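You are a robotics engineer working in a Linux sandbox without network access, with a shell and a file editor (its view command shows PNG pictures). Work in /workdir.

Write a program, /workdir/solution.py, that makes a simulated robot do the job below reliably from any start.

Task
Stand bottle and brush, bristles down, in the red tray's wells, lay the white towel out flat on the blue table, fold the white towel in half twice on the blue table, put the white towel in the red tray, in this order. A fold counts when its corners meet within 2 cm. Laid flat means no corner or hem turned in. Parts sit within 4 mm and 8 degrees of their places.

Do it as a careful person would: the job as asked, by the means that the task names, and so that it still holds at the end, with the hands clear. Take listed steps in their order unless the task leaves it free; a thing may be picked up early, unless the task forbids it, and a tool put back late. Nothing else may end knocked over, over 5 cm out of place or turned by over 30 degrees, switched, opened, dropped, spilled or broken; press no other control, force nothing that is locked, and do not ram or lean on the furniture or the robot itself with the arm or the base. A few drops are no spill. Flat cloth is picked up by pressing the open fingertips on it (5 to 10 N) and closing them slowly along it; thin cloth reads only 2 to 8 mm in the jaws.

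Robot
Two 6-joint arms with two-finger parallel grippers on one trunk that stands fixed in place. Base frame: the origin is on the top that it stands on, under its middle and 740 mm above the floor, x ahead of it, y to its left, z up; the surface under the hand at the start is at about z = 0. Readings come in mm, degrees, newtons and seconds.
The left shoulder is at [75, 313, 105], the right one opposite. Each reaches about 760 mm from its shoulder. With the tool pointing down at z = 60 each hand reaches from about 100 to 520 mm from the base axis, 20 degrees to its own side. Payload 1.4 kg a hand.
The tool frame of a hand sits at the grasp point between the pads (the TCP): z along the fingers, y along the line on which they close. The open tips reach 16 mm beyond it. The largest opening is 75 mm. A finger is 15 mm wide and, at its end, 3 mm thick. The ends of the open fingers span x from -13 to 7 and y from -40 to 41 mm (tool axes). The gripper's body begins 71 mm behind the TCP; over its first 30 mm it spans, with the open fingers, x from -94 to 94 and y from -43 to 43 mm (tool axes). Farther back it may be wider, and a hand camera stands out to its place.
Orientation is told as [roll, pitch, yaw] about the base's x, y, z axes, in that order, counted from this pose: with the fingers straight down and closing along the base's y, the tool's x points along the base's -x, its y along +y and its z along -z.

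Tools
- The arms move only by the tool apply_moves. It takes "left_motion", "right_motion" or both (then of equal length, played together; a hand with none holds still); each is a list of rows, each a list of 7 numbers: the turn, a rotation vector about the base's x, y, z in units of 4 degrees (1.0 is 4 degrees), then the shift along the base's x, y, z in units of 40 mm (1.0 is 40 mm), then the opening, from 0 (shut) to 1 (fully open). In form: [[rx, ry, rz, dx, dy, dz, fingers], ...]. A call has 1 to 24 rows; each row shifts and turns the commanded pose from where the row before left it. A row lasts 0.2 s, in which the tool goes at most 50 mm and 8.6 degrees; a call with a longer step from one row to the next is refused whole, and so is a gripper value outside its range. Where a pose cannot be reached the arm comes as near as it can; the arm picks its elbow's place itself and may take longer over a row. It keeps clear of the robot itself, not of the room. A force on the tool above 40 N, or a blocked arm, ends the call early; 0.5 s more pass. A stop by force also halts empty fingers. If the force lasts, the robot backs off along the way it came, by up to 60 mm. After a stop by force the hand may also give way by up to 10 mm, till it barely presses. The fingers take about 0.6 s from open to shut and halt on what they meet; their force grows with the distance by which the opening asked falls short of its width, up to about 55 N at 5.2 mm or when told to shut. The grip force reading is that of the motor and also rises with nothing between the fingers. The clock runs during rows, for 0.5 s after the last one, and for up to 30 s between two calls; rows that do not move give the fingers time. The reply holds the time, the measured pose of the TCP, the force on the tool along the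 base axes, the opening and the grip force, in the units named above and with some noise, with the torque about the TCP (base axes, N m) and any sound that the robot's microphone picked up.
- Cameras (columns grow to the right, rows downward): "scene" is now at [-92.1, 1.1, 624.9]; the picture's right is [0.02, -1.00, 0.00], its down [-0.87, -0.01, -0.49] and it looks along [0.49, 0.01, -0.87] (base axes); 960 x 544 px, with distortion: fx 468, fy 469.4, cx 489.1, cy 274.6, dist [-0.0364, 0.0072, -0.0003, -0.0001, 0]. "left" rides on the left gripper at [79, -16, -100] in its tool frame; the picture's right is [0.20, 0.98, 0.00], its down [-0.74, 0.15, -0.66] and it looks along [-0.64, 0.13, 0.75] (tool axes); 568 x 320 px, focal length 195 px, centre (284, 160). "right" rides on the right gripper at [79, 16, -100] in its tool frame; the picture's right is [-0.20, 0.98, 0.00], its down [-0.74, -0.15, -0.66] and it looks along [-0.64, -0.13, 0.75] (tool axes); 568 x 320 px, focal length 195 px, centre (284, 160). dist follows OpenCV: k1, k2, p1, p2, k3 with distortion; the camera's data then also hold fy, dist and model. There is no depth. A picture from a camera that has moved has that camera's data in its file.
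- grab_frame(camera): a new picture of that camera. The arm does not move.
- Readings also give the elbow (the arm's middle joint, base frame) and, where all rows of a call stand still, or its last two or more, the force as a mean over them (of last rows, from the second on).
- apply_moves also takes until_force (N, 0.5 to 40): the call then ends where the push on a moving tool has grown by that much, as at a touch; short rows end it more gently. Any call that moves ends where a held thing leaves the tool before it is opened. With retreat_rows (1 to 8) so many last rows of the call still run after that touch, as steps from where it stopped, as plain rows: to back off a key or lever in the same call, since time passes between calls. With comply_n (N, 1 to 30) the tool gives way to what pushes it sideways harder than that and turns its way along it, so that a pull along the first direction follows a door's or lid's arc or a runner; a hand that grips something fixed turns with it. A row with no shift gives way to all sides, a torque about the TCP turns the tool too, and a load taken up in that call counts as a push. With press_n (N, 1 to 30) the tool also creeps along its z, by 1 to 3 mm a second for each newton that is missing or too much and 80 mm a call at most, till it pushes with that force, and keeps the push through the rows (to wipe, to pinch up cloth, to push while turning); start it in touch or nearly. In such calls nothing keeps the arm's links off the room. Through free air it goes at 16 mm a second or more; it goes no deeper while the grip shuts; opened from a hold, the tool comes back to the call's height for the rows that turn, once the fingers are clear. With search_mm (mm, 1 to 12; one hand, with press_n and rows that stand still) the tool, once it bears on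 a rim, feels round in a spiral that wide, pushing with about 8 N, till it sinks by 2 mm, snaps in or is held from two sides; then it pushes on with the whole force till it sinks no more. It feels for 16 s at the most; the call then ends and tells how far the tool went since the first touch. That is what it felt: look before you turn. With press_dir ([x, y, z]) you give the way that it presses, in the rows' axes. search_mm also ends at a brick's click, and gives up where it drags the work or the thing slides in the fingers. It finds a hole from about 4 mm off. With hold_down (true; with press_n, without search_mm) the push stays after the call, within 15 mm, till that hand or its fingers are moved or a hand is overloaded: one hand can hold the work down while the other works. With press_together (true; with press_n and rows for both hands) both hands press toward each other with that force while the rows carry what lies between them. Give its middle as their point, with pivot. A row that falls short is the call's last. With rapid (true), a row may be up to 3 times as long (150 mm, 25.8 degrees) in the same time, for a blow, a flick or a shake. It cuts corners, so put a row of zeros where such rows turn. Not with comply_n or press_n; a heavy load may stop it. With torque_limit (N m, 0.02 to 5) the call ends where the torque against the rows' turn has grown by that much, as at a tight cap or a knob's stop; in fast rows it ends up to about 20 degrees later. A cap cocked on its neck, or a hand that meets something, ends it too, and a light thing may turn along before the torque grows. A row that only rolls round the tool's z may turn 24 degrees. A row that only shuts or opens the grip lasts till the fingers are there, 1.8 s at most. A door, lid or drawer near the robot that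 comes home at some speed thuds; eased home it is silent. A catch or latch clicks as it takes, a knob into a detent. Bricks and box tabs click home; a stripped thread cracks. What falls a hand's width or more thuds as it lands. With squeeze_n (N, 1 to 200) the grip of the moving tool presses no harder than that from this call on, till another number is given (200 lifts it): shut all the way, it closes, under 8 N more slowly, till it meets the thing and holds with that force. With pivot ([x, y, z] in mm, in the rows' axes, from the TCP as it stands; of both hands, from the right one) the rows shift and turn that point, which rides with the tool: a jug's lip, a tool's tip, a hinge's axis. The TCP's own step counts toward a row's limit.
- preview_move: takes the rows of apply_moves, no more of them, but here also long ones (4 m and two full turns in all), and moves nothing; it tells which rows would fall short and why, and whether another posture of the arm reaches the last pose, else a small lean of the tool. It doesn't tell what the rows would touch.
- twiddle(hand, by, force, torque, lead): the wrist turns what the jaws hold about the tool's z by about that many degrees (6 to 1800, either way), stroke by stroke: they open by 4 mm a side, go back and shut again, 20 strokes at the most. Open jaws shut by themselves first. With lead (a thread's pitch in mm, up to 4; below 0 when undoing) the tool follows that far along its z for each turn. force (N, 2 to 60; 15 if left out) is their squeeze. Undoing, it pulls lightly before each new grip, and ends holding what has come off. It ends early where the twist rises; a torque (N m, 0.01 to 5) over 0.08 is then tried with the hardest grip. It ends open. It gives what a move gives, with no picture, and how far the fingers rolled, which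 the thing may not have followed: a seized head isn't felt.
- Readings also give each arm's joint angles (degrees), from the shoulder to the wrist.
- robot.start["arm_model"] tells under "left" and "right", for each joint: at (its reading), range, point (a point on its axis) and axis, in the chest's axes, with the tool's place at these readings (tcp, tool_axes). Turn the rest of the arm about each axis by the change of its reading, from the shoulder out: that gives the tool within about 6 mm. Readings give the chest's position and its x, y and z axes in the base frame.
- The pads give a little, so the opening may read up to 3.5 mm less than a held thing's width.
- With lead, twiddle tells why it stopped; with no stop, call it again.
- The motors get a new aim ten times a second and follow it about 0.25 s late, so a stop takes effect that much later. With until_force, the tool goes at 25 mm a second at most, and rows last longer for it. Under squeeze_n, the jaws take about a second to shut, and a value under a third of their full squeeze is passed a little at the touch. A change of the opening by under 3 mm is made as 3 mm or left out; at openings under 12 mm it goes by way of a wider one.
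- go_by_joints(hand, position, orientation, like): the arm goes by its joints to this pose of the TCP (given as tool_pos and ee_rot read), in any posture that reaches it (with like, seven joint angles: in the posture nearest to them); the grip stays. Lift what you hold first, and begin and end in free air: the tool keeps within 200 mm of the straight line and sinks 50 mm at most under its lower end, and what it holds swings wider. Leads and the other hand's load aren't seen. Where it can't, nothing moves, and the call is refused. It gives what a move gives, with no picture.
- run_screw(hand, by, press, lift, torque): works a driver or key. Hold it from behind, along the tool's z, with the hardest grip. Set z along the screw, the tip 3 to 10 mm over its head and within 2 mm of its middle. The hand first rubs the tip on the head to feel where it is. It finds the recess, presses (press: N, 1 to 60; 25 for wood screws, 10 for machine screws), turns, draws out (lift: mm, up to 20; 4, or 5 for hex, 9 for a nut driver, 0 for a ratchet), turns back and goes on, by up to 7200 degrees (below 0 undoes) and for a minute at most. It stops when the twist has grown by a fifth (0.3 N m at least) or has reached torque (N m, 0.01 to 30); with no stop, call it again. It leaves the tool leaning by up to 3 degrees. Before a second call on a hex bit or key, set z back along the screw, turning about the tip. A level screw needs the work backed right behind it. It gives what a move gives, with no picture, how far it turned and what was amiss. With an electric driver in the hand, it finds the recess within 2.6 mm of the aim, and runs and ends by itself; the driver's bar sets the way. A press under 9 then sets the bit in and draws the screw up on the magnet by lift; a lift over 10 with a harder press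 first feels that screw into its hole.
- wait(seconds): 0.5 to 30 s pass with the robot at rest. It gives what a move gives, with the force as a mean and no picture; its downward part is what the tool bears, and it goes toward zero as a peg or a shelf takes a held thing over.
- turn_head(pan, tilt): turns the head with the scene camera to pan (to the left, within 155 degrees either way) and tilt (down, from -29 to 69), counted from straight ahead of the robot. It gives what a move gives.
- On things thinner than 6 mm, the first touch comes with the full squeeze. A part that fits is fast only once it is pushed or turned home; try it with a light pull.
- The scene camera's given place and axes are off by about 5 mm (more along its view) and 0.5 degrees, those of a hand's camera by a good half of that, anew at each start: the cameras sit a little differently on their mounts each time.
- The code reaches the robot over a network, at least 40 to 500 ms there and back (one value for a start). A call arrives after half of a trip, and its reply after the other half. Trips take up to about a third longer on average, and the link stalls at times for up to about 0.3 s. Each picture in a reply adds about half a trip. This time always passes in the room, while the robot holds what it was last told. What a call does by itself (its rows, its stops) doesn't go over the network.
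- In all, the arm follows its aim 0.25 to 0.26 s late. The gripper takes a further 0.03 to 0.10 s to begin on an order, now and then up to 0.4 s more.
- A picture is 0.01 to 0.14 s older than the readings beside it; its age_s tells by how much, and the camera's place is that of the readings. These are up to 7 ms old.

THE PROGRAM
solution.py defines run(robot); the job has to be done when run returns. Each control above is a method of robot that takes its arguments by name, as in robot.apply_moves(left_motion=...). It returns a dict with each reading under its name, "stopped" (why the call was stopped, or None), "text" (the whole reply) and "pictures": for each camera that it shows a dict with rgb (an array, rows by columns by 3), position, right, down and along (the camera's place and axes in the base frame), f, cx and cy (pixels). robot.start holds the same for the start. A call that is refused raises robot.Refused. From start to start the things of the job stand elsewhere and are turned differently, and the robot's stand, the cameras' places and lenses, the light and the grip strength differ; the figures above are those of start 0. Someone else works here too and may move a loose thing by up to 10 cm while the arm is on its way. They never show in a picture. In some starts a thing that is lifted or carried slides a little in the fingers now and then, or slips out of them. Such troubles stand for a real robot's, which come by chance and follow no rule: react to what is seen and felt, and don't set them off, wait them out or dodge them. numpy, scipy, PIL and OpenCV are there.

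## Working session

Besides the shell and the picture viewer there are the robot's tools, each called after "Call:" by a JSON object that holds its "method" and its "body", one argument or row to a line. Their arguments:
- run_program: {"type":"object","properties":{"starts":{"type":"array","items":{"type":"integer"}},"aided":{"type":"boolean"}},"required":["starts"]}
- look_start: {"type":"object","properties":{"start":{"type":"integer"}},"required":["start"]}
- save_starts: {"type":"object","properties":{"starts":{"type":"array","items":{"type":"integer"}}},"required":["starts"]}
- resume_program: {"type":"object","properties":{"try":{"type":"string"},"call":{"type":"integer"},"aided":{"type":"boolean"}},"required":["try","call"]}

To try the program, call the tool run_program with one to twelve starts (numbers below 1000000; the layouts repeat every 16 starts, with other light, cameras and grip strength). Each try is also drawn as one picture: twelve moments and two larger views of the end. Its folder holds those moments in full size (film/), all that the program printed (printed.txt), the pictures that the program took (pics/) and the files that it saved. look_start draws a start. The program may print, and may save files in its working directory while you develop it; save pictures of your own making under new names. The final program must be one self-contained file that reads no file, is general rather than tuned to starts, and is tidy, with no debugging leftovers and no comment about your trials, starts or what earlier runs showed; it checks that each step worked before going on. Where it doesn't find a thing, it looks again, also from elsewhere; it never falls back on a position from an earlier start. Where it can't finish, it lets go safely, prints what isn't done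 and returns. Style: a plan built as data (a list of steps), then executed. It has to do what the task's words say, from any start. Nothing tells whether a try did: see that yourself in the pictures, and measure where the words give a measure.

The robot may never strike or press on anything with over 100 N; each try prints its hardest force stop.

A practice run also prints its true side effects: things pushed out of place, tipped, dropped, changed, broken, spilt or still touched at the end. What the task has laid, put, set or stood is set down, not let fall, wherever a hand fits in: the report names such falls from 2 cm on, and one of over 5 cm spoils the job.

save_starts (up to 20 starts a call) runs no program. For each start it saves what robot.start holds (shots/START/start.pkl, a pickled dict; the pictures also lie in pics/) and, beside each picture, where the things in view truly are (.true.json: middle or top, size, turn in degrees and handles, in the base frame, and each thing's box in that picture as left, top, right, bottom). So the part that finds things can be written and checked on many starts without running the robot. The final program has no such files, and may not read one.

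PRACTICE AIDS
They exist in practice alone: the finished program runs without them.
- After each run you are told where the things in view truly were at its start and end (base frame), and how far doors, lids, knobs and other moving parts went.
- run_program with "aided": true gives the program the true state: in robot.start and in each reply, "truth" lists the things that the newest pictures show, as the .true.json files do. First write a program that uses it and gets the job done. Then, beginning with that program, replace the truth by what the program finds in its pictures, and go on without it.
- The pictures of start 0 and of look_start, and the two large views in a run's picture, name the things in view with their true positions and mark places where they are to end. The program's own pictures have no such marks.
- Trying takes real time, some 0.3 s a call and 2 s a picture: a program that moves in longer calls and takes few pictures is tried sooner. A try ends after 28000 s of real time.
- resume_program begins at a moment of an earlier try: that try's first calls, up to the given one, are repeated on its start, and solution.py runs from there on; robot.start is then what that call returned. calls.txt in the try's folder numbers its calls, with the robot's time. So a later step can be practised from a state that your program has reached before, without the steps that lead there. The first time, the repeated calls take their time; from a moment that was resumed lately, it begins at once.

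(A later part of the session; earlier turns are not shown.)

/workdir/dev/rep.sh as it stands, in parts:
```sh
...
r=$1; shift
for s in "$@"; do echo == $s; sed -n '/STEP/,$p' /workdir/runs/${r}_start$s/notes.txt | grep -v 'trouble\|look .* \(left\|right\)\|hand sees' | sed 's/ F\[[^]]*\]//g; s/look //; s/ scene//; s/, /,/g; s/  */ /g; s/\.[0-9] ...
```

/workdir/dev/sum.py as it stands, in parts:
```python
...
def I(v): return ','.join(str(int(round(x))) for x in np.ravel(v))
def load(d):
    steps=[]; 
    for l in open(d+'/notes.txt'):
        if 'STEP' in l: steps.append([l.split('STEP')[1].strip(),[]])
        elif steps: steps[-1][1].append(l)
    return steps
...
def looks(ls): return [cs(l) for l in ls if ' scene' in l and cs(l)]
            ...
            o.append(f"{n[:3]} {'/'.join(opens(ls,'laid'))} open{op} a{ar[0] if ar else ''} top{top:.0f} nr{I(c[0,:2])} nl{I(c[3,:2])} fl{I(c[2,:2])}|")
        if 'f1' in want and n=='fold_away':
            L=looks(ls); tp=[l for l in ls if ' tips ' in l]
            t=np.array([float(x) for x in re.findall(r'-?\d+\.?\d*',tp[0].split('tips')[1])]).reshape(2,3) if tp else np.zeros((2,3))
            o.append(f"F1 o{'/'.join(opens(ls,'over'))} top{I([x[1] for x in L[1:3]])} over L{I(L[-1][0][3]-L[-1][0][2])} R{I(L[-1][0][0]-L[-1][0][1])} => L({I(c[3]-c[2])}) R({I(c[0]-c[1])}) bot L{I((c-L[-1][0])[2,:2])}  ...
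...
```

Call:
{"method": "run_program", "body": {
  "starts": [0,1,2,3,5,7,8,11,14,15],
  "aided": true
}}

```text
start 0: the program ran to its end; ended at 404 s after 226 calls; force stops 0; side effects: none; picture: runs/027_start0/film.png
truly, at the start (base frame, mm): green spotter bottle middle [471.0, 396.0, 62.0], turned 180.0 degrees; tamping brush middle [511.0, 201.0, 53.0], turned -144.0 degrees; white towel middle [343.0, -215.0, 9.0], its own corners [[350.0, -307.0, 9.0], [555.0, -96.0, 18.0], [234.0, -71.0, 3.0], [179.0, -355.0, 3.0]], 67% lying open; blue table top [265.0, 10.0, 0.0], turned -90.0 degrees; red tray top [265.0, 168.0, 4.0], turned 90.0 degrees; red tray middle [265.0, 200.0, 18.0], turned 90.0 degrees; red carpet disc middle [291.0, -570.0, 24.0], turned 90.0 degrees; blue carpet disc middle [237.0, -570.0, 24.0], turned 90.0 degrees; clear press plate middle [255.0, 830.0, 20.0], turned 90.0 degrees; disc stand middle [210.0, -570.0, 9.0], turned 90.0 degrees; clear press plate middle [165.0, 830.0, 20.0], turned 90.0 degrees; green carpet disc middle [183.0, -570.0, 24.0], turned 90.0 degrees; plate board middle [165.0, 830.0, 9.0], turned 90.0 degrees; collecting vial middle [300.0, -665.0, 28.0], turned 90.0 degrees; yellow carpet disc middle [129.0, -570.0, 24.0], turned 90.0 degrees; collecting vial middle [248.0, -665.0, 28.0], turned 90.0 degrees
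truly, at the end (base frame, mm): green spotter bottle middle [221.0, 331.0, 66.0], turned -148.0 degrees; tamping brush middle [310.0, 331.0, 57.0], turned -91.0 degrees; white towel middle [252.0, 165.0, 17.0], its own corners [[330.0, 89.0, 13.0], [329.0, 82.0, 7.0], [342.0, 79.0, 22.0], [329.0, 52.0, 7.0]], 29% lying open; blue table top [265.0, 10.0, 0.0], turned -90.0 degrees; red tray top [265.0, 168.0, 4.0], turned 90.0 degrees; white extractor lid middle [65.0, -745.0, 21.0], turned 90.0 degrees; leaflet middle [-109.0, -870.0, 133.0], turned 90.0 degrees; collecting vial middle [196.0, -665.0, 28.0], turned 90.0 degrees; residue extractor middle [222.0, -860.0, 46.0], turned 90.0 degrees; collecting vial middle [248.0, -665.0, 28.0], turned 90.0 degrees; green carpet disc middle [183.0, -570.0, 24.0], turned 90.0 degrees; disc stand middle [210.0, -570.0, 9.0], turned 90.0 degrees; blue carpet disc middle [237.0, -570.0, 24.0], turned 90.0 degrees; collecting vial middle [300.0, -665.0, 28.0], turned 90.0 degrees; red carpet disc middle [291.0, -570.0, 24.0], turned 90.0 degrees

start 1: the program ran to its end; ended at 103 s after 78 calls; force stops 0; side effects: none; picture: runs/027_start1/film.png
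truly, at the start (base frame, mm): green spotter bottle middle [452.0, 267.0, 62.0], turned 42.0 degrees; tamping brush middle [479.0, 104.0, 53.0], turned 165.0 degrees; white towel middle [327.0, -183.0, 9.0], its own corners [[318.0, -276.0, 9.0], [557.0, -104.0, 18.0], [245.0, -23.0, 3.0], [141.0, -293.0, 3.0]], 67% lying open; blue table top [265.0, 10.0, 0.0], turned -90.0 degrees; red tray top [265.0, 168.0, 4.0], turned 90.0 degrees; red tray middle [265.0, 200.0, 18.0], turned 90.0 degrees; red carpet disc middle [291.0, -570.0, 24.0], turned 90.0 degrees; blue carpet disc middle [237.0, -570.0, 24.0], turned 90.0 degrees; disc stand middle [210.0, -570.0, 9.0], turned 90.0 degrees; green carpet disc middle [183.0, -570.0, 24.0], turned 90.0 degrees; clear press plate middle [255.0, 830.0, 20.0], turned 90.0 degrees; clear press plate middle [165.0, 830.0, 20.0], turned 90.0 degrees; plate board middle [165.0, 830.0, 9.0], turned 90.0 degrees; collecting vial middle [300.0, -665.0, 28.0], turned 90.0 degrees; yellow carpet disc middle [129.0, -570.0, 24.0], turned 90.0 degrees; clear press plate middle [75.0, 830.0, 20.0], turned 90.0 degrees
truly, at the end (base frame, mm): green spotter bottle middle [220.0, 331.0, 66.0], turned -1.0 degrees; tamping brush middle [311.0, 332.0, 57.0], turned -90.0 degrees; white towel middle [327.0, -183.0, 9.0], its own corners [[318.0, -276.0, 9.0], [557.0, -104.0, 18.0], [245.0, -23.0, 3.0], [141.0, -293.0, 3.0]], 67% lying open; blue table top [265.0, 10.0, 0.0], turned -90.0 degrees; red tray top [265.0, 167.0, 4.0], turned 90.0 degrees; clear press plate middle [75.0, 830.0, 20.0], turned 90.0 degrees; clear press plate middle [165.0, 830.0, 20.0], turned 90.0 degrees; plate board middle [165.0, 830.0, 9.0], turned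 90.0 degrees; clear press plate middle [255.0, 830.0, 20.0], turned 90.0 degrees; red tray middle [265.0, 200.0, 18.0], turned 90.0 degrees
TROUBLE spread_towel the towel is not where it was

start 2: the program ran to its end; ended at 433 s after 245 calls; force stops 0; side effects: none; picture: runs/027_start2/film.png
truly, at the start (base frame, mm): green spotter bottle middle [456.0, 115.0, 62.0], turned 118.0 degrees; tamping brush middle [476.0, 297.0, 53.0], turned 25.0 degrees; white towel middle [354.0, -200.0, 9.0], its own corners [[397.0, -282.0, 9.0], [503.0, -8.0, 18.0], [198.0, -110.0, 3.0], [258.0, -394.0, 3.0]], 67% lying open; blue table top [265.0, 10.0, 0.0], turned -90.0 degrees; red tray top [265.0, 168.0, 4.0], turned 90.0 degrees; red tray middle [265.0, 200.0, 18.0], turned 90.0 degrees; red carpet disc middle [291.0, -570.0, 24.0], turned 90.0 degrees; blue carpet disc middle [237.0, -570.0, 24.0], turned 90.0 degrees; disc stand middle [210.0, -570.0, 9.0], turned 90.0 degrees; green carpet disc middle [183.0, -570.0, 24.0], turned 90.0 degrees; collecting vial middle [300.0, -665.0, 28.0], turned 90.0 degrees; yellow carpet disc middle [129.0, -570.0, 24.0], turned 90.0 degrees; collecting vial middle [248.0, -665.0, 28.0], turned 90.0 degrees; collecting vial middle [196.0, -665.0, 28.0], turned 90.0 degrees
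truly, at the end (base frame, mm): green spotter bottle middle [221.0, 332.0, 66.0], turned 99.0 degrees; tamping brush middle [311.0, 331.0, 57.0], turned 90.0 degrees; white towel middle [266.0, 182.0, 16.0], its own corners [[339.0, 96.0, 12.0], [326.0, 84.0, 7.0], [353.0, 89.0, 16.0], [333.0, 68.0, 7.0]], 29% lying open; blue table top [265.0, 10.0, 0.0], turned -90.0 degrees; red tray top [265.0, 168.0, 4.0], turned 90.0 degrees; white extractor lid middle [65.0, -745.0, 21.0], turned 90.0 degrees; leaflet middle [-109.0, -870.0, 133.0], turned 90.0 degrees; collecting vial middle [196.0, -665.0, 28.0], turned 90.0 degrees; clear press plate middle [75.0, 830.0, 20.0], turned 90.0 degrees; residue extractor middle [222.0, -860.0, 46.0], turned 90.0 degrees; collecting vial middle [248.0, -665.0, 28.0], turned 90.0 degrees; green carpet disc middle [183.0, -570.0, 24.0], turned 90.0 degrees; plate board middle [165.0, 830.0, 9.0], turned 90.0 degrees; disc stand middle [210.0, -570.0, 9.0], turned 90.0 degrees; blue carpet disc middle [237.0, -570.0, 24.0], turned 90.0 degrees; collecting vial middle [300.0, -665.0, 28.0], turned 90.0 degrees

start 3: the program ran to its end; ended at 416 s after 237 calls; force stops 0; side effects: none; picture: runs/027_start3/film.png
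truly, at the start (base frame, mm): green spotter bottle middle [426.0, 75.0, 62.0], turned -162.0 degrees; tamping brush middle [414.0, 279.0, 53.0], turned -138.0 degrees; white towel middle [285.0, -236.0, 9.0], its own corners [[341.0, -310.0, 9.0], [401.0, -22.0, 18.0], [116.0, -173.0, 3.0], [222.0, -443.0, 3.0]], 67% lying open; blue table top [265.0, 10.0, 0.0], turned -90.0 degrees; red tray top [265.0, 168.0, 4.0], turned 90.0 degrees; red tray middle [265.0, 200.0, 18.0], turned 90.0 degrees; red carpet disc middle [291.0, -570.0, 24.0], turned 90.0 degrees; blue carpet disc middle [237.0, -570.0, 24.0], turned 90.0 degrees; disc stand middle [210.0, -570.0, 9.0], turned 90.0 degrees; green carpet disc middle [183.0, -570.0, 24.0], turned 90.0 degrees; collecting vial middle [300.0, -665.0, 28.0], turned 90.0 degrees; yellow carpet disc middle [129.0, -570.0, 24.0], turned 90.0 degrees; collecting vial middle [248.0, -665.0, 28.0], turned 90.0 degrees; collecting vial middle [196.0, -665.0, 28.0], turned 90.0 degrees
truly, at the end (base frame, mm): green spotter bottle middle [220.0, 331.0, 66.0], turned -176.0 degrees; tamping brush middle [311.0, 331.0, 57.0], turned -91.0 degrees; white towel middle [251.0, 182.0, 16.0], its own corners [[325.0, 97.0, 12.0], [316.0, 93.0, 7.0], [330.0, 85.0, 26.0], [331.0, 76.0, 8.0]], 29% lying open; blue table top [265.0, 10.0, 0.0], turned -90.0 degrees; red tray top [265.0, 168.0, 4.0], turned 90.0 degrees; white extractor lid middle [65.0, -745.0, 21.0], turned 90.0 degrees; leaflet middle [-109.0, -870.0, 133.0], turned 90.0 degrees; collecting vial middle [196.0, -665.0, 28.0], turned 90.0 degrees; clear press plate middle [75.0, 830.0, 20.0], turned 90.0 degrees; residue extractor middle [222.0, -860.0, 46.0],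 turned 90.0 degrees; collecting vial middle [248.0, -665.0, 28.0], turned 90.0 degrees; green carpet disc middle [183.0, -570.0, 24.0], turned 90.0 degrees; plate board middle [165.0, 830.0, 9.0], turned 90.0 degrees; disc stand middle [210.0, -570.0, 9.0], turned 90.0 degrees; blue carpet disc middle [237.0, -570.0, 24.0], turned 90.0 degrees; collecting vial middle [300.0, -665.0, 28.0], turned 90.0 degrees

start 5: the program ran to its end; ended at 389 s after 249 calls; force stops 1, the hardest at 40 N; side effects: none; picture: runs/027_start5/film.png
truly, at the start (base frame, mm): green spotter bottle middle [493.0, -15.0, 62.0], turned -85.0 degrees; tamping brush middle [527.0, 221.0, 53.0], turned -32.0 degrees; white towel middle [319.0, -284.0, 9.0], its own corners [[321.0, -377.0, 9.0], [538.0, -178.0, 18.0], [219.0, -135.0, 3.0], [147.0, -416.0, 3.0]], 67% lying open; blue table top [265.0, -40.0, 0.0], turned -90.0 degrees; red tray top [265.0, 118.0, 4.0], turned 90.0 degrees; red tray middle [265.0, 150.0, 18.0], turned 90.0 degrees; red carpet disc middle [291.0, -620.0, 24.0], turned 90.0 degrees; blue carpet disc middle [237.0, -620.0, 24.0], turned 90.0 degrees; disc stand middle [210.0, -620.0, 9.0], turned 90.0 degrees; green carpet disc middle [183.0, -620.0, 24.0], turned 90.0 degrees; yellow carpet disc middle [129.0, -620.0, 24.0], turned 90.0 degrees; collecting vial middle [300.0, -715.0, 28.0], turned 90.0 degrees
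truly, at the end (base frame, mm): green spotter bottle middle [220.0, 280.0, 66.0], turned -107.0 degrees; tamping brush middle [310.0, 281.0, 57.0], turned -90.0 degrees; white towel middle [255.0, 123.0, 17.0], its own corners [[328.0, 40.0, 14.0], [314.0, 32.0, 7.0], [328.0, 18.0, 16.0], [320.0, 4.0, 7.0]], 28% lying open; blue table top [265.0, -40.0, 0.0], turned -90.0 degrees; red tray top [265.0, 117.0, 4.0], turned 90.0 degrees; white extractor lid middle [65.0, -795.0, 21.0], turned 90.0 degrees; clear press plate middle [75.0, 780.0, 20.0], turned 90.0 degrees; leaflet middle [-109.0, -920.0, 133.0], turned 90.0 degrees; collecting vial middle [196.0, -715.0, 28.0], turned 90.0 degrees; plate board middle [165.0, 780.0, 9.0], turned 90.0 degrees; green carpet disc middle [183.0, -620.0, 24.0], turned 90.0 degrees; collecting vial middle [248.0, -715.0, 28.0], turned 90.0 degrees; residue extractor middle [222.0, -910.0, 46.0], turned 90.0 degrees; disc stand middle [210.0, -620.0, 9.0], turned 90.0 degrees; blue carpet disc middle [237.0, -620.0, 24.0], turned 90.0 degrees; clear press plate middle [255.0, 780.0, 20.0], turned 90.0 degrees

start 7: the program ran to its end; ended at 396 s after 236 calls; force stops 0; side effects: none; picture: runs/027_start7/film.png
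truly, at the start (base frame, mm): green spotter bottle middle [450.0, 3.0, 62.0], turned 151.0 degrees; tamping brush middle [516.0, 230.0, 53.0], turned -33.0 degrees; white towel middle [265.0, -324.0, 9.0], its own corners [[280.0, -415.0, 9.0], [468.0, -189.0, 18.0], [146.0, -188.0, 3.0], [112.0, -476.0, 3.0]], 67% lying open; blue table top [265.0, -90.0, 0.0], turned -90.0 degrees; red tray top [265.0, 68.0, 4.0], turned 90.0 degrees; red tray middle [265.0, 100.0, 18.0], turned 90.0 degrees; red carpet disc middle [291.0, -670.0, 24.0], turned 90.0 degrees; blue carpet disc middle [237.0, -670.0, 24.0], turned 90.0 degrees; disc stand middle [210.0, -670.0, 9.0], turned 90.0 degrees; green carpet disc middle [183.0, -670.0, 24.0], turned 90.0 degrees
truly, at the end (base frame, mm): green spotter bottle middle [220.0, 231.0, 66.0], turned 111.0 degrees; tamping brush middle [311.0, 231.0, 57.0], turned -90.0 degrees; white towel middle [257.0, 66.0, 17.0], its own corners [[340.0, -16.0, 15.0], [350.0, -13.0, 7.0], [343.0, -23.0, 20.0], [322.0, -37.0, 12.0]], 29% lying open; blue table top [265.0, -90.0, 0.0], turned -90.0 degrees; red tray top [265.0, 67.0, 4.0], turned 90.0 degrees; clear press plate middle [75.0, 730.0, 20.0], turned 90.0 degrees; white extractor lid middle [65.0, -845.0, 21.0], turned 90.0 degrees; plate board middle [165.0, 730.0, 9.0], turned 90.0 degrees; leaflet middle [-109.0, -970.0, 133.0], turned 90.0 degrees; green carpet disc middle [183.0, -670.0, 24.0], turned 90.0 degrees; clear press plate middle [255.0, 730.0, 20.0], turned 90.0 degrees; collecting vial middle [248.0, -765.0, 28.0], turned 90.0 degrees; disc stand middle [210.0, -670.0, 9.0], turned 90.0 degrees; blue carpet disc middle [237.0, -670.0, 24.0], turned 90.0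 degrees; residue extractor middle [222.0, -960.0, 46.0], turned 90.0 degrees; collecting vial middle [300.0, -765.0, 28.0], turned 90.0 degrees

start 8: the program ran to its end; ended at 430 s after 248 calls; force stops 0; side effects: none; picture: runs/027_start8/film.png
truly, at the start (base frame, mm): green spotter bottle middle [464.0, 70.0, 62.0], turned -161.0 degrees; tamping brush middle [482.0, 248.0, 53.0], turned 1.0 degrees; white towel middle [281.0, -312.0, 9.0], its own corners [[329.0, -391.0, 9.0], [418.0, -111.0, 18.0], [119.0, -232.0, 3.0], [197.0, -511.0, 3.0]], 66% lying open; blue table top [265.0, -90.0, 0.0], turned -90.0 degrees; red tray top [265.0, 68.0, 4.0], turned 90.0 degrees; red tray middle [265.0, 100.0, 18.0], turned 90.0 degrees; red carpet disc middle [291.0, -670.0, 24.0], turned 90.0 degrees; blue carpet disc middle [237.0, -670.0, 24.0], turned 90.0 degrees; disc stand middle [210.0, -670.0, 9.0], turned 90.0 degrees; green carpet disc middle [183.0, -670.0, 24.0], turned 90.0 degrees
truly, at the end (base frame, mm): green spotter bottle middle [221.0, 231.0, 66.0], turned -121.0 degrees; tamping brush middle [311.0, 231.0, 57.0], turned 90.0 degrees; white towel middle [248.0, 70.0, 17.0], its own corners [[332.0, -12.0, 10.0], [317.0, -18.0, 7.0], [336.0, -17.0, 25.0], [339.0, -21.0, 9.0]], 28% lying open; blue table top [265.0, -90.0, 0.0], turned -90.0 degrees; red tray top [265.0, 67.0, 4.0], turned 90.0 degrees; clear press plate middle [75.0, 730.0, 20.0], turned 90.0 degrees; collecting vial middle [144.0, -765.0, 28.0], turned 90.0 degrees; white extractor lid middle [65.0, -845.0, 21.0], turned 90.0 degrees; collecting vial middle [196.0, -765.0, 28.0], turned 90.0 degrees; plate board middle [165.0, 730.0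, 9.0], turned 90.0 degrees; disc stand middle [210.0, -670.0, 9.0], turned 90.0 degrees; collecting vial middle [248.0, -765.0, 28.0], turned 90.0 degrees; leaflet middle [-109.0, -970.0, 133.0], turned 90.0 degrees; blue carpet disc middle [237.0, -670.0, 24.0], turned 90.0 degrees; clear press plate middle [255.0, 730.0, 20.0], turned 90.0 degrees; collecting vial middle [300.0, -765.0, 28.0], turned 90.0 degrees

start 11: the program ran to its end; ended at 453 s after 245 calls; force stops 1, the hardest at 40 N; side effects: none; picture: runs/027_start11/film.png
truly, at the start (base frame, mm): green spotter bottle middle [423.0, 241.0, 62.0], turned -60.0 degrees; tamping brush middle [512.0, 304.0, 53.0], turned 76.0 degrees; white towel middle [294.0, -281.0, 9.0], its own corners [[349.0, -356.0, 9.0], [411.0, -68.0, 18.0], [125.0, -217.0, 3.0], [230.0, -487.0, 3.0]], 67% lying open; blue table top [265.0, -40.0, 0.0], turned -90.0 degrees; red tray top [265.0, 118.0, 4.0], turned 90.0 degrees; red tray middle [265.0, 150.0, 18.0], turned 90.0 degrees; red carpet disc middle [291.0, -620.0, 24.0], turned 90.0 degrees; blue carpet disc middle [237.0, -620.0, 24.0], turned 90.0 degrees; disc stand middle [210.0, -620.0, 9.0], turned 90.0 degrees; green carpet disc middle [183.0, -620.0, 24.0], turned 90.0 degrees; yellow carpet disc middle [129.0, -620.0, 24.0], turned 90.0 degrees; collecting vial middle [300.0, -715.0, 28.0], turned 90.0 degrees
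truly, at the end (base frame, mm): green spotter bottle middle [219.0, 281.0, 66.0], turned -20.0 degrees; tamping brush middle [310.0, 281.0, 57.0], turned 88.0 degrees; white towel middle [262.0, 124.0, 17.0], its own corners [[346.0, 43.0, 12.0], [335.0, 43.0, 7.0], [334.0, 23.0, 29.0], [347.0, 21.0, 7.0]], 28% lying open; blue table top [265.0, -40.0, 0.0], turned -90.0 degrees; red tray top [265.0, 118.0, 4.0], turned 90.0 degrees; white extractor lid middle [65.0, -795.0, 21.0], turned 90.0 degrees; leaflet middle [-109.0, -920.0, 133.0], turned 90.0 degrees; collecting vial middle [196.0, -715.0, 28.0], turned 90.0 degrees; plate board middle [165.0, 780.0, 9.0], turned 90.0 degrees; green carpet disc middle [183.0, -620.0, 24.0], turned 90.0 degrees; collecting vial middle [248.0, -715.0, 28.0], turned 90.0 degrees; clear press plate middle [255.0, 780.0, 20.0], turned 90.0 degrees; residue extractor middle [222.0, -910.0, 46.0], turned 90.0 degrees; disc stand middle [210.0, -620.0, 9.0], turned 90.0 degrees; blue carpet disc middle [237.0, -620.0, 24.0], turned 90.0 degrees; collecting vial middle [300.0, -715.0, 28.0], turned 90.0 degrees

start 14: the program ran to its end; ended at 418 s after 291 calls; force stops 0; side effects: none; picture: runs/027_start14/film.png
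truly, at the start (base frame, mm): green spotter bottle middle [414.0, 442.0, 62.0], turned -119.0 degrees; tamping brush middle [508.0, 315.0, 53.0], turned 20.0 degrees; white towel middle [238.0, -129.0, 9.0], its own corners [[279.0, -212.0, 9.0], [391.0, 60.0, 18.0], [83.0, -36.0, 3.0], [138.0, -321.0, 3.0]], 67% lying open; blue table top [265.0, 60.0, 0.0], turned -90.0 degrees; red tray top [265.0, 218.0, 4.0], turned 90.0 degrees; red carpet disc middle [291.0, -520.0, 24.0], turned 90.0 degrees; red tray middle [265.0, 250.0, 18.0], turned 90.0 degrees; blue carpet disc middle [237.0, -520.0, 24.0], turned 90.0 degrees; disc stand middle [210.0, -520.0, 9.0], turned 90.0 degrees; green carpet disc middle [183.0, -520.0, 24.0], turned 90.0 degrees; collecting vial middle [300.0, -615.0, 28.0], turned 90.0 degrees; yellow carpet disc middle [129.0, -520.0, 24.0], turned 90.0 degrees; collecting vial middle [248.0, -615.0, 28.0], turned 90.0 degrees; clear press plate middle [165.0, 880.0, 20.0], turned 90.0 degrees; clear press plate middle [255.0, 880.0, 20.0], turned 90.0 degrees; plate board middle [165.0, 880.0, 9.0], turned 90.0 degrees
truly, at the end (base frame, mm): green spotter bottle middle [221.0, 381.0, 66.0], turned -80.0 degrees; tamping brush middle [311.0, 382.0, 57.0], turned 90.0 degrees; white towel middle [252.0, 230.0, 16.0], its own corners [[332.0, 149.0, 15.0], [335.0, 146.0, 7.0], [325.0, 134.0, 22.0], [317.0, 113.0, 7.0]], 28% lying open; blue table top [265.0, 60.0, 0.0], turned -90.0 degrees; red tray top [265.0, 218.0, 4.0], turned 90.0 degrees; leaflet middle [-109.0, -820.0, 133.0], turned 90.0 degrees; white extractor lid middle [65.0, -695.0, 21.0], turned 90.0 degrees; residue extractor middle [222.0, -810.0, 46.0], turned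 90.0 degrees; collecting vial middle [196.0, -615.0, 28.0], turned 90.0 degrees; clear press plate middle [75.0, 880.0, 20.0], turned 90.0 degrees; collecting vial middle [248.0, -615.0, 28.0], turned 90.0 degrees; plate board middle [165.0, 880.0, 9.0], turned 90.0 degrees; green carpet disc middle [183.0, -520.0, 24.0], turned 90.0 degrees; collecting vial middle [300.0, -615.0, 28.0], turned 90.0 degrees; disc stand middle [210.0, -520.0, 9.0], turned 90.0 degrees; blue carpet disc middle [237.0, -520.0, 24.0], turned 90.0 degrees

start 15: the program ran to its end; ended at 362 s after 239 calls; force stops 0; side effects: none; picture: runs/027_start15/film.png
truly, at the start (base frame, mm): green spotter bottle middle [537.0, 229.0, 62.0], turned -44.0 degrees; tamping brush middle [499.0, 307.0, 53.0], turned 177.0 degrees; white towel middle [246.0, -147.0, 9.0], its own corners [[295.0, -226.0, 9.0], [380.0, 56.0, 18.0], [83.0, -69.0, 3.0], [165.0, -348.0, 3.0]], 67% lying open; blue table top [265.0, 110.0, 0.0], turned -90.0 degrees; red tray top [265.0, 268.0, 4.0], turned 90.0 degrees; red tray middle [265.0, 300.0, 18.0], turned 90.0 degrees; red carpet disc middle [291.0, -470.0, 24.0], turned 90.0 degrees; disc stand middle [210.0, -470.0, 9.0], turned 90.0 degrees; green carpet disc middle [183.0, -470.0, 24.0], turned 90.0 degrees; collecting vial middle [300.0, -565.0, 28.0], turned 90.0 degrees; collecting vial middle [248.0, -565.0, 28.0], turned 90.0 degrees; yellow carpet disc middle [129.0, -470.0, 24.0], turned 90.0 degrees; collecting vial middle [196.0, -565.0, 28.0], turned 90.0 degrees; collecting vial middle [144.0, -565.0, 28.0], turned 90.0 degrees
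truly, at the end (base frame, mm): green spotter bottle middle [221.0, 432.0, 66.0], turned -50.0 degrees; tamping brush middle [310.0, 431.0, 57.0], turned -90.0 degrees; white towel middle [253.0, 270.0, 17.0], its own corners [[335.0, 188.0, 12.0], [322.0, 175.0, 7.0], [334.0, 182.0, 24.0], [324.0, 160.0, 7.0]], 28% lying open; blue table top [265.0, 110.0, 0.0], turned -90.0 degrees; red tray top [265.0, 268.0, 4.0], turned 90.0 degrees; leaflet middle [-109.0, -770.0, 133.0], turned 90.0 degrees; white extractor lid middle [65.0, -645.0, 21.0], turned 90.0 degrees; residue extractor middle [222.0, -760.0, 46.0], turned 90.0 degrees; collecting vial middle [196.0, -565.0, 28.0], turned 90.0 degrees; collecting vial middle [248.0, -565.0, 28.0], turned 90.0 degrees; green carpet disc middle [183.0, -470.0, 24.0], turned 90.0 degrees; collecting vial middle [300.0, -565.0, 28.0], turned 90.0 degrees; disc stand middle [210.0, -470.0, 9.0], turned 90.0 degrees; blue carpet disc middle [237.0, -470.0, 24.0], turned 90.0 degrees; red carpet disc middle [291.0, -470.0, 24.0], turned 90.0 degrees; red tray middle [265.0, 300.0, 18.0], turned 90.0 degrees
```

```bash
cd /workdir && python3 dev/sum.py 027 flat; python3 dev/sum.py 027 f1; python3 dev/sum.py 027 f2; grep -h "CUT" runs/027_*/notes.txt | grep -v "grown\|touch" | cut -c1-230 | head; tail -4 runs/027_start1/notes.txt | cut -c1-200
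```

```text
  0 spr 3.1/1.4 open1.0 a0.993 top10 nr210,-435 nl177,-16 fl468,-3| smo  open1.0 a0.999 top10 nr226,-431 nl237,-10 fl527,-21| 
  1 
  2 spr 2.9/2.6 open0.98 a0.973 top24 nr208,-454 nl170,-35 fl466,-37| smo  open1.0 a0.987 top7 nr224,-440 nl232,-19 fl526,-31| 
  3 spr 3.0/2.4 open1.0 a0.973 top9 nr209,-442 nl194,-20 fl490,-19| smo  open1.0 a0.966 top8 nr227,-432 nl238,-10 fl534,-26| 
  5 spr 3.5/2.3 open1.0 a1.017 top11 nr208,-498 nl204,-76 fl494,-79| smo  open1.0 a1.019 top8 nr230,-491 nl249,-69 fl540,-83| 
  7 spr 3.2/2.4 open1.0 a0.994 top7 nr217,-563 nl194,-143 fl490,-130| smo  open1.0 a0.996 top8 nr238,-558 nl237,-135 fl535,-135| 
  8 spr 4.6/2.4 open1.0 a0.979 top8 nr199,-506 nl254,-89 fl543,-128| smo  open1.0 a0.984 top7 nr247,-531 nl267,-111 fl559,-123| 
 11 spr 4.6/2.4 open1.0 a0.985 top9 nr215,-468 nl258,-49 fl545,-79| smo  open1.0 a0.996 top9 nr277,-498 nl282,-76 fl574,-81| 
 14 spr 4.3/3.5 open1.0 a1.016 top8 nr245,-378 nl269,43 fl563,25| smo  open1.0 a1.028 top8 nr219,-394 nl226,27 fl524,26| 
 15 spr 2.2/2.4 open1.0 a0.982 top12 nr250,-323 nl258,99 fl555,83| smo  open1.0 a1.006 top7 nr228,-338 nl224,83 fl521,86| 
  0 F1 o2.4/2.4 top23,33 over L-22,-4,16 R-12,9,21 => L(-7,3,11) R(1,6,10) bot L-7,2 R2,3| 
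  1 
  2 F1 o2.4/3.7 top26,30 over L-21,8,19 R-10,13,13 => L(-5,1,9) R(12,13,13) bot L0,0 R0,0| 
  3 F1 o2.2/3.0 top27,29 over L-19,-3,11 R-16,1,17 => L(-3,-9,13) R(10,2,14) bot L5,-2 R-2,-1| 
  5 F1 o2.3/2.7 top19,28 over L-25,7,10 R-13,14,15 => L(-6,-1,14) R(6,9,14) bot L-7,2 R-2,-2| 
  7 F1 o2.4/2.4 top22,23 over L-46,-8,9 R-11,5,14 => L(-27,-10,19) R(-9,7,14) bot L0,12 R-3,-1| 
  8 F1 o1.4/2.4 top20,23 over L-10,-9,13 R-15,-1,25 => L(7,-11,13) R(18,10,4) bot L-3,2 R4,3| 
 11 F1 o2.6/2.5 top25,28 over L-11,-15,6 R-12,4,14 => L(6,-13,21) R(4,-1,12) bot L-1,4 R-2,-2| 
 14 F1 o2.3/2.3 top17,16 over L-28,0,21 R-16,1,17 => L(-13,3,10) R(-5,1,13) bot L1,-1 R-2,1| 
 15 F1 o2.8/2.7 top26,35 over L-20,-4,15 R-15,7,25 => L(-4,1,17) R(10,8,7) bot L0,0 R-1,0| 
  0 D L(-7,3) R(1,6) c2 339,-25 c1 328,-445| F2 o4.1 c0(2,7) c2(7,-4) c3(-5,-32) S40| ST o6.8 c0(1,7) c2(13,-3) c3(0,-30) S37 c1 329,82,7| 
  1 TROUBLE spread_towel the towel is not where it was
  2 D L(-5,2) R(11,13) c2 341,-33 c1 330,-451| F2 o4.3 c0(13,14) c2(22,6) c3(9,-17) S31| ST o8.5 c0(13,12) c2(27,5) c3(7,-16) S29 c1 326,84,7| 
  3 D L(-2,-9) R(10,1) c2 356,-24 c1 326,-444| F2 o4.2 c0(10,0) c2(10,-14) c3(10,-29) S31| ST o8.2 c0(9,4) c2(14,-8) c3(15,-17) S23 c1 316,93,7| 
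  5 D L(-8,-1) R(8,10) c2 346,-81 c1 327,-501| F2 o4.3 c0(11,10) c2(3,14) c3(4,-34) S48| ST o8.6 c0(14,8) c2(14,-14) c3(6,-28) S37 c1 314,32,7| 
  7 D L(-27,-11) R(-11,5) c2 350,-134 c1 340,-553| F2 o4.0 c0(-9,5) c2(-18,-11) c3(-35,-21) S41| ST o8.4 c0(-10,-3) c2(-7,-10) c3(-28,-24) S37 c1 350,-13,7| 
  8 D L(5,-11) R(18,9) c2 341,-130 c1 326,-551| F2 o3.8 c0(17,8) c2(14,0) c3(19,-10) S21| ST o8.9 c0(15,6) c2(19,1) c3(22,-3) S22 c1 317,-18,7| 
 11 D L(6,-12) R(5,-1) c2 329,-75 c1 326,-493| F2 o8.5 c0(8,0) c2(-13,-22) c3(3,-29) S30| ST o8.2 c0(11,0) c2(-1,-20) c3(12,-22) S25 c1 335,43,7| 
 14 D L(-13,3) R(-5,2) c2 350,21 c1 331,-398| F2 o4.3 c0(-5,2) c2(-16,-10) c3(-27,-35) S44| ST o8.6 c0(-3,3) c2(-10,-12) c3(-18,-33) S39 c1 335,146,7| 
 15 D L(-5,2) R(10,8) c2 339,71 c1 326,-347| F2 o8.7 c0(10,9) c2(0,8) c3(-4,-16) S29| ST o8.7 c0(13,13) c2(12,7) c3(2,-15) S30 c1 322,175,7| 
 186.8 CUT L [506.9, -49.5, 23.3] [0.9, -23.6, -44.6] F[-4.5, 2.5, 5.5] o16.0 g0.2 R [502.2, -401.7, 19.1] [-0.1, 0.8, -44.5] F[-7.5, 4.2, 4.2] o16.3 g0.3  row 6 (row 6: the arm can't take that pose from this posture; short by 2.0
 187.8 CUT L [507.1, -49.6, 23.2] [0.9, -23.6, -44.6] F[-4.3, 1.1, 4.6] o16.0 g0.1 R [507.6, -404.8, 21.4] [0.0, 0.4, -44.6] F[-8.1, 3.6, -1.2] o16.3 g0.0  row 1 (row 1: the arm can't take that pose from this posture; short by 19.
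 188.7 CUT L [506.8, -49.3, 24.1] [0.9, -23.5, -44.5] F[-1.8, 0.7, 3.5] o16.0 g0.0 R [508.7, -407.5, 38.1] [0.2, -0.1, -44.7] F[-3.3, 1.8, -0.9] o16.3 g0.0  row 1 (row 1: the arm can't take that pose from this posture; short by 10
 189.8 CUT L [506.6, -49.0, 24.6] [0.8, -23.5, -44.5] F[-0.8, -0.3, 2.5] o16.0 g0.1 R [508.3, -407.1, 44.0] [0.2, -0.2, -44.7] F[-3.7, 1.1, -1.4] o16.3 g0.0  row 1 (row 1: the arm can't take that pose from this posture; short by 1
 190.7 CUT L [504.2, -46.1, 25.0] [0.8, -22.6, -44.5] F[-0.6, 0.0, 2.6] o16.0 g0.1 R [508.4, -407.1, 43.9] [0.2, -0.2, -44.7] F[-4.7, 1.4, -0.5] o16.3 g0.2  row 1 (row 1: the arm can't take that pose from this posture; short by 9.
 191.6 CUT L [501.4, -43.6, 25.4] [0.7, -21.8, -44.4] F[-0.4, -1.1, 0.5] o16.0 g0.1 R [507.0, -407.1, 43.4] [0.1, 0.0, -44.8] F[6.8, -1.7, 0.2] o16.3 g0.0  row 1 (row 1: the arm can't take that pose from this posture; short by 9.0
 192.7 CUT L [499.2, -42.1, 26.2] [0.6, -21.3, -44.5] F[-0.3, -1.3, -0.8] o16.0 g0.1 R [506.9, -407.1, 43.3] [0.1, 0.1, -44.8] F[4.2, -0.8, 0.1] o16.3 g0.2  row 1 (row 1: the arm can't take that pose from this posture; short by 14
 227.6 CUT L [528.5, -109.4, 29.6] [0.5, -44.8, -45.1] F[-4.7, 3.4, 4.5] o15.6 g0.1 R [518.9, -458.6, 0.6] [0.8, -1.7, -44.8] F[-1.7, -0.5, 2.5] o16.4 g0.1  row 6 (row 6: the arm can't take that pose from this posture; short by 6.
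 228.7 CUT L [522.7, -102.5, 31.4] [0.3, -42.1, -44.8] F[-8.6, 4.8, -0.6] o15.6 g0.3 R [534.2, -464.6, 17.6] [2.9, -6.4, -45.0] F[-0.3, -1.3, 7.0] o16.4 g0.1  row 1 (row 1: the arm can't take that pose from this posture; short by 
 230.1 CUT L [521.1, -95.6, 53.6] [0.3, -40.2, -44.7] F[-4.9, 3.6, -1.2] o15.6 g0.0 R [542.2, -466.7, 38.4] [4.4, -9.7, -45.3] F[-1.2, 0.2, 7.1] o16.4 g0.1  row 2 (row 2: joint 4 at its end (1 is at the shoulder); short by 9.0 mm 
 102.8 look 016 right  [[318, -276, 9], [557, -104, 18], [245, -23, 3], [141, -293, 3]] top 42.0 open 0.67
 102.8 hand sees right [ 575.5 -112.5    0. ] [37.9 -6.6  0. ] 4 0.81
 102.8 trouble L [49.0, 645.1, 195.2] [-0.5, -13.4, 92.6] F[-0.2, -1.1, -1.2] o42.0 g0.1 R [525.6, -102.0, 51.8] [-9.5, -34.3, -20.0] F[1.4, 1.4, 1.1] o49.9 g0.1 
 102.8 look 017 scene  [[318, -276, 9], [557, -104, 18], [245, -23, 3], [141, -293, 3]] top 42.0 open 0.67
```

```bash
cd /workdir && cat > dev/f1.py <<'E'
exec(open('/workdir/dev/sum.py').read().split('run=sys')[0])
def nums(l): return np.array([float(x) for x in re.findall(r'-?\d+\.?\d*',l)])
for d in sorted(glob.glob(f'/workdir/runs/{sys.argv[1]}_start*'),key=lambda d:int(d.split('start')[1])):
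    st=load(d)
    for k,(n,ls) in enumerate(st):
        if n=='fold_away' and k+1<len(st):
            L=looks(ls); c0,c1,c2=L[0][0],L[1][0],L[2][0]; e=looks(st[k+1][1])[0][0]; ov=L[-1][0]
            pr=[nums(l.split('pressed')[1]) for l in ls if 'pressed' in l]; pi=[nums(l.split('pinched')[1]) for l in ls if 'pinched' in l]
            hs=[l.split('hand sees')[1].split(']',1)[1].strip().replace(' 0. ]',']') for l in ls if 'hand sees' in l]
            print(d.split('start')[1].rjust(2),*[f"{h} z{pr[i][2]:.0f} r{pr[i][3]:.0f} F{I(pr[i][6:9])} dh{I((pi[i]-pr[i])[:2])} near{I((c1-c0)[a])} far{I((c1-c0)[b,:2])} adv{(e-ov)[a,0]:.0f} |" for i,(h,a,b) in enumerate((('L',3,2),('R',0,1)))], re.sub(' +',' ',hs[2]), re.findall(r'\[[^]]*\]',[l for l in ls if ' over' in l][0])[1])
E
python3 dev/f1.py 027; cat > /tmp/v.py <<'E'
import cv2,numpy as np,re
ims=[]
for s in (0,2,3,5,7,8,14,15):
    d=f'/workdir/runs/027_start{s}/'
    n=open(d+'notes.txt').read().split('STEP fold_away')[1].split(' tips ')[1]
    t=re.findall(r'look (\d+) (left|right)',n)[:2]
    ims.append(np.vstack([cv2.resize(cv2.imread(f'{d}{a}_{b}.png')[50:190,205:365],None,fx=2,fy=2,interpolation=cv2.INTER_CUBIC) for a,b in t]))
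cv2.imwrite('/tmp/a.png',np.vstack([np.hstack(ims[:4]),np.hstack(ims[4:])]))
E
python3 /tmp/v.py
```

```text
 0 L z23 r8 F-1,-2,8 dh15,2 near19,-6,12 far-3,3 adv8 | R z19 r8 F0,-1,10 dh15,3 near16,19,13 far-25,-1 adv15 | [-2.1 -2. ] 0 0.99 [14.1, -10.7, -93.2]
 2 L z22 r8 F1,-2,6 dh21,0 near29,1,9 far-1,0 adv16 | R z21 r8 F-1,0,9 dh18,5 near20,10,11 far-6,-4 adv22 | [-2.8 21.9 ] 2 0.98 [14.1, -11.0, -91.1]
 3 L z21 r8 F1,-2,6 dh19,1 near23,-1,12 far0,-1 adv21 | R z19 r8 F0,-1,10 dh15,5 near16,10,8 far-32,-6 adv24 | [-7.1 0.3 ] 6 0.98 [15.5, -14.3, -88.2]
 5 L z22 r8 F2,-4,5 dh16,-1 near15,-3,12 far2,-3 adv12 | R z20 r8 F0,-1,8 dh18,3 near17,10,8 far-27,-6 adv17 | [-10.9 -2.4 ] 2 0.97 [22.5, -19.1, -94.4]
 7 L z28 r13 F0,-3,7 dh18,-5 near24,-13,16 far-2,1 adv19 | R z19 r8 F0,0,8 dh18,3 near22,6,7 far-8,-2 adv-1 | [ 17.2 -20.6 ] 6 0.95 [37.0, -40.2, -97.7]
 8 L z26 r14 F1,-4,7 dh16,-1 near21,-4,11 far0,1 adv14 | R z23 r8 F-1,-2,8 dh18,3 near19,11,15 far-10,-3 adv37 | [7. 0.2] 2 0.99 [32.1, -27.7, -98.8]
11 L z26 r9 F0,-4,6 dh18,0 near26,-9,9 far-2,-2 adv16 | R z20 r8 F-1,-1,10 dh16,4 near19,13,4 far-31,-3 adv14 | [ 16.4 -11.5 ] 4 0.97 [30.6, -28.4, -94.1]
14 L z18 r8 F1,-1,7 dh18,-1 near20,-5,12 far-3,0 adv16 | R z18 r8 F-3,-1,9 dh22,1 near26,8,7 far-5,0 adv9 | [-17. -0.2 ] 4 0.98 [7.8, -7.0, -86.3]
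15 L z21 r8 F0,-3,8 dh18,4 near25,-4,8 far-14,8 adv16 | R z21 r8 F-2,-1,10 dh18,4 near19,14,17 far-9,7 adv24 | [-13. 2. 0.] 0 0.99 [0.0, -0.1, -88.9]
```

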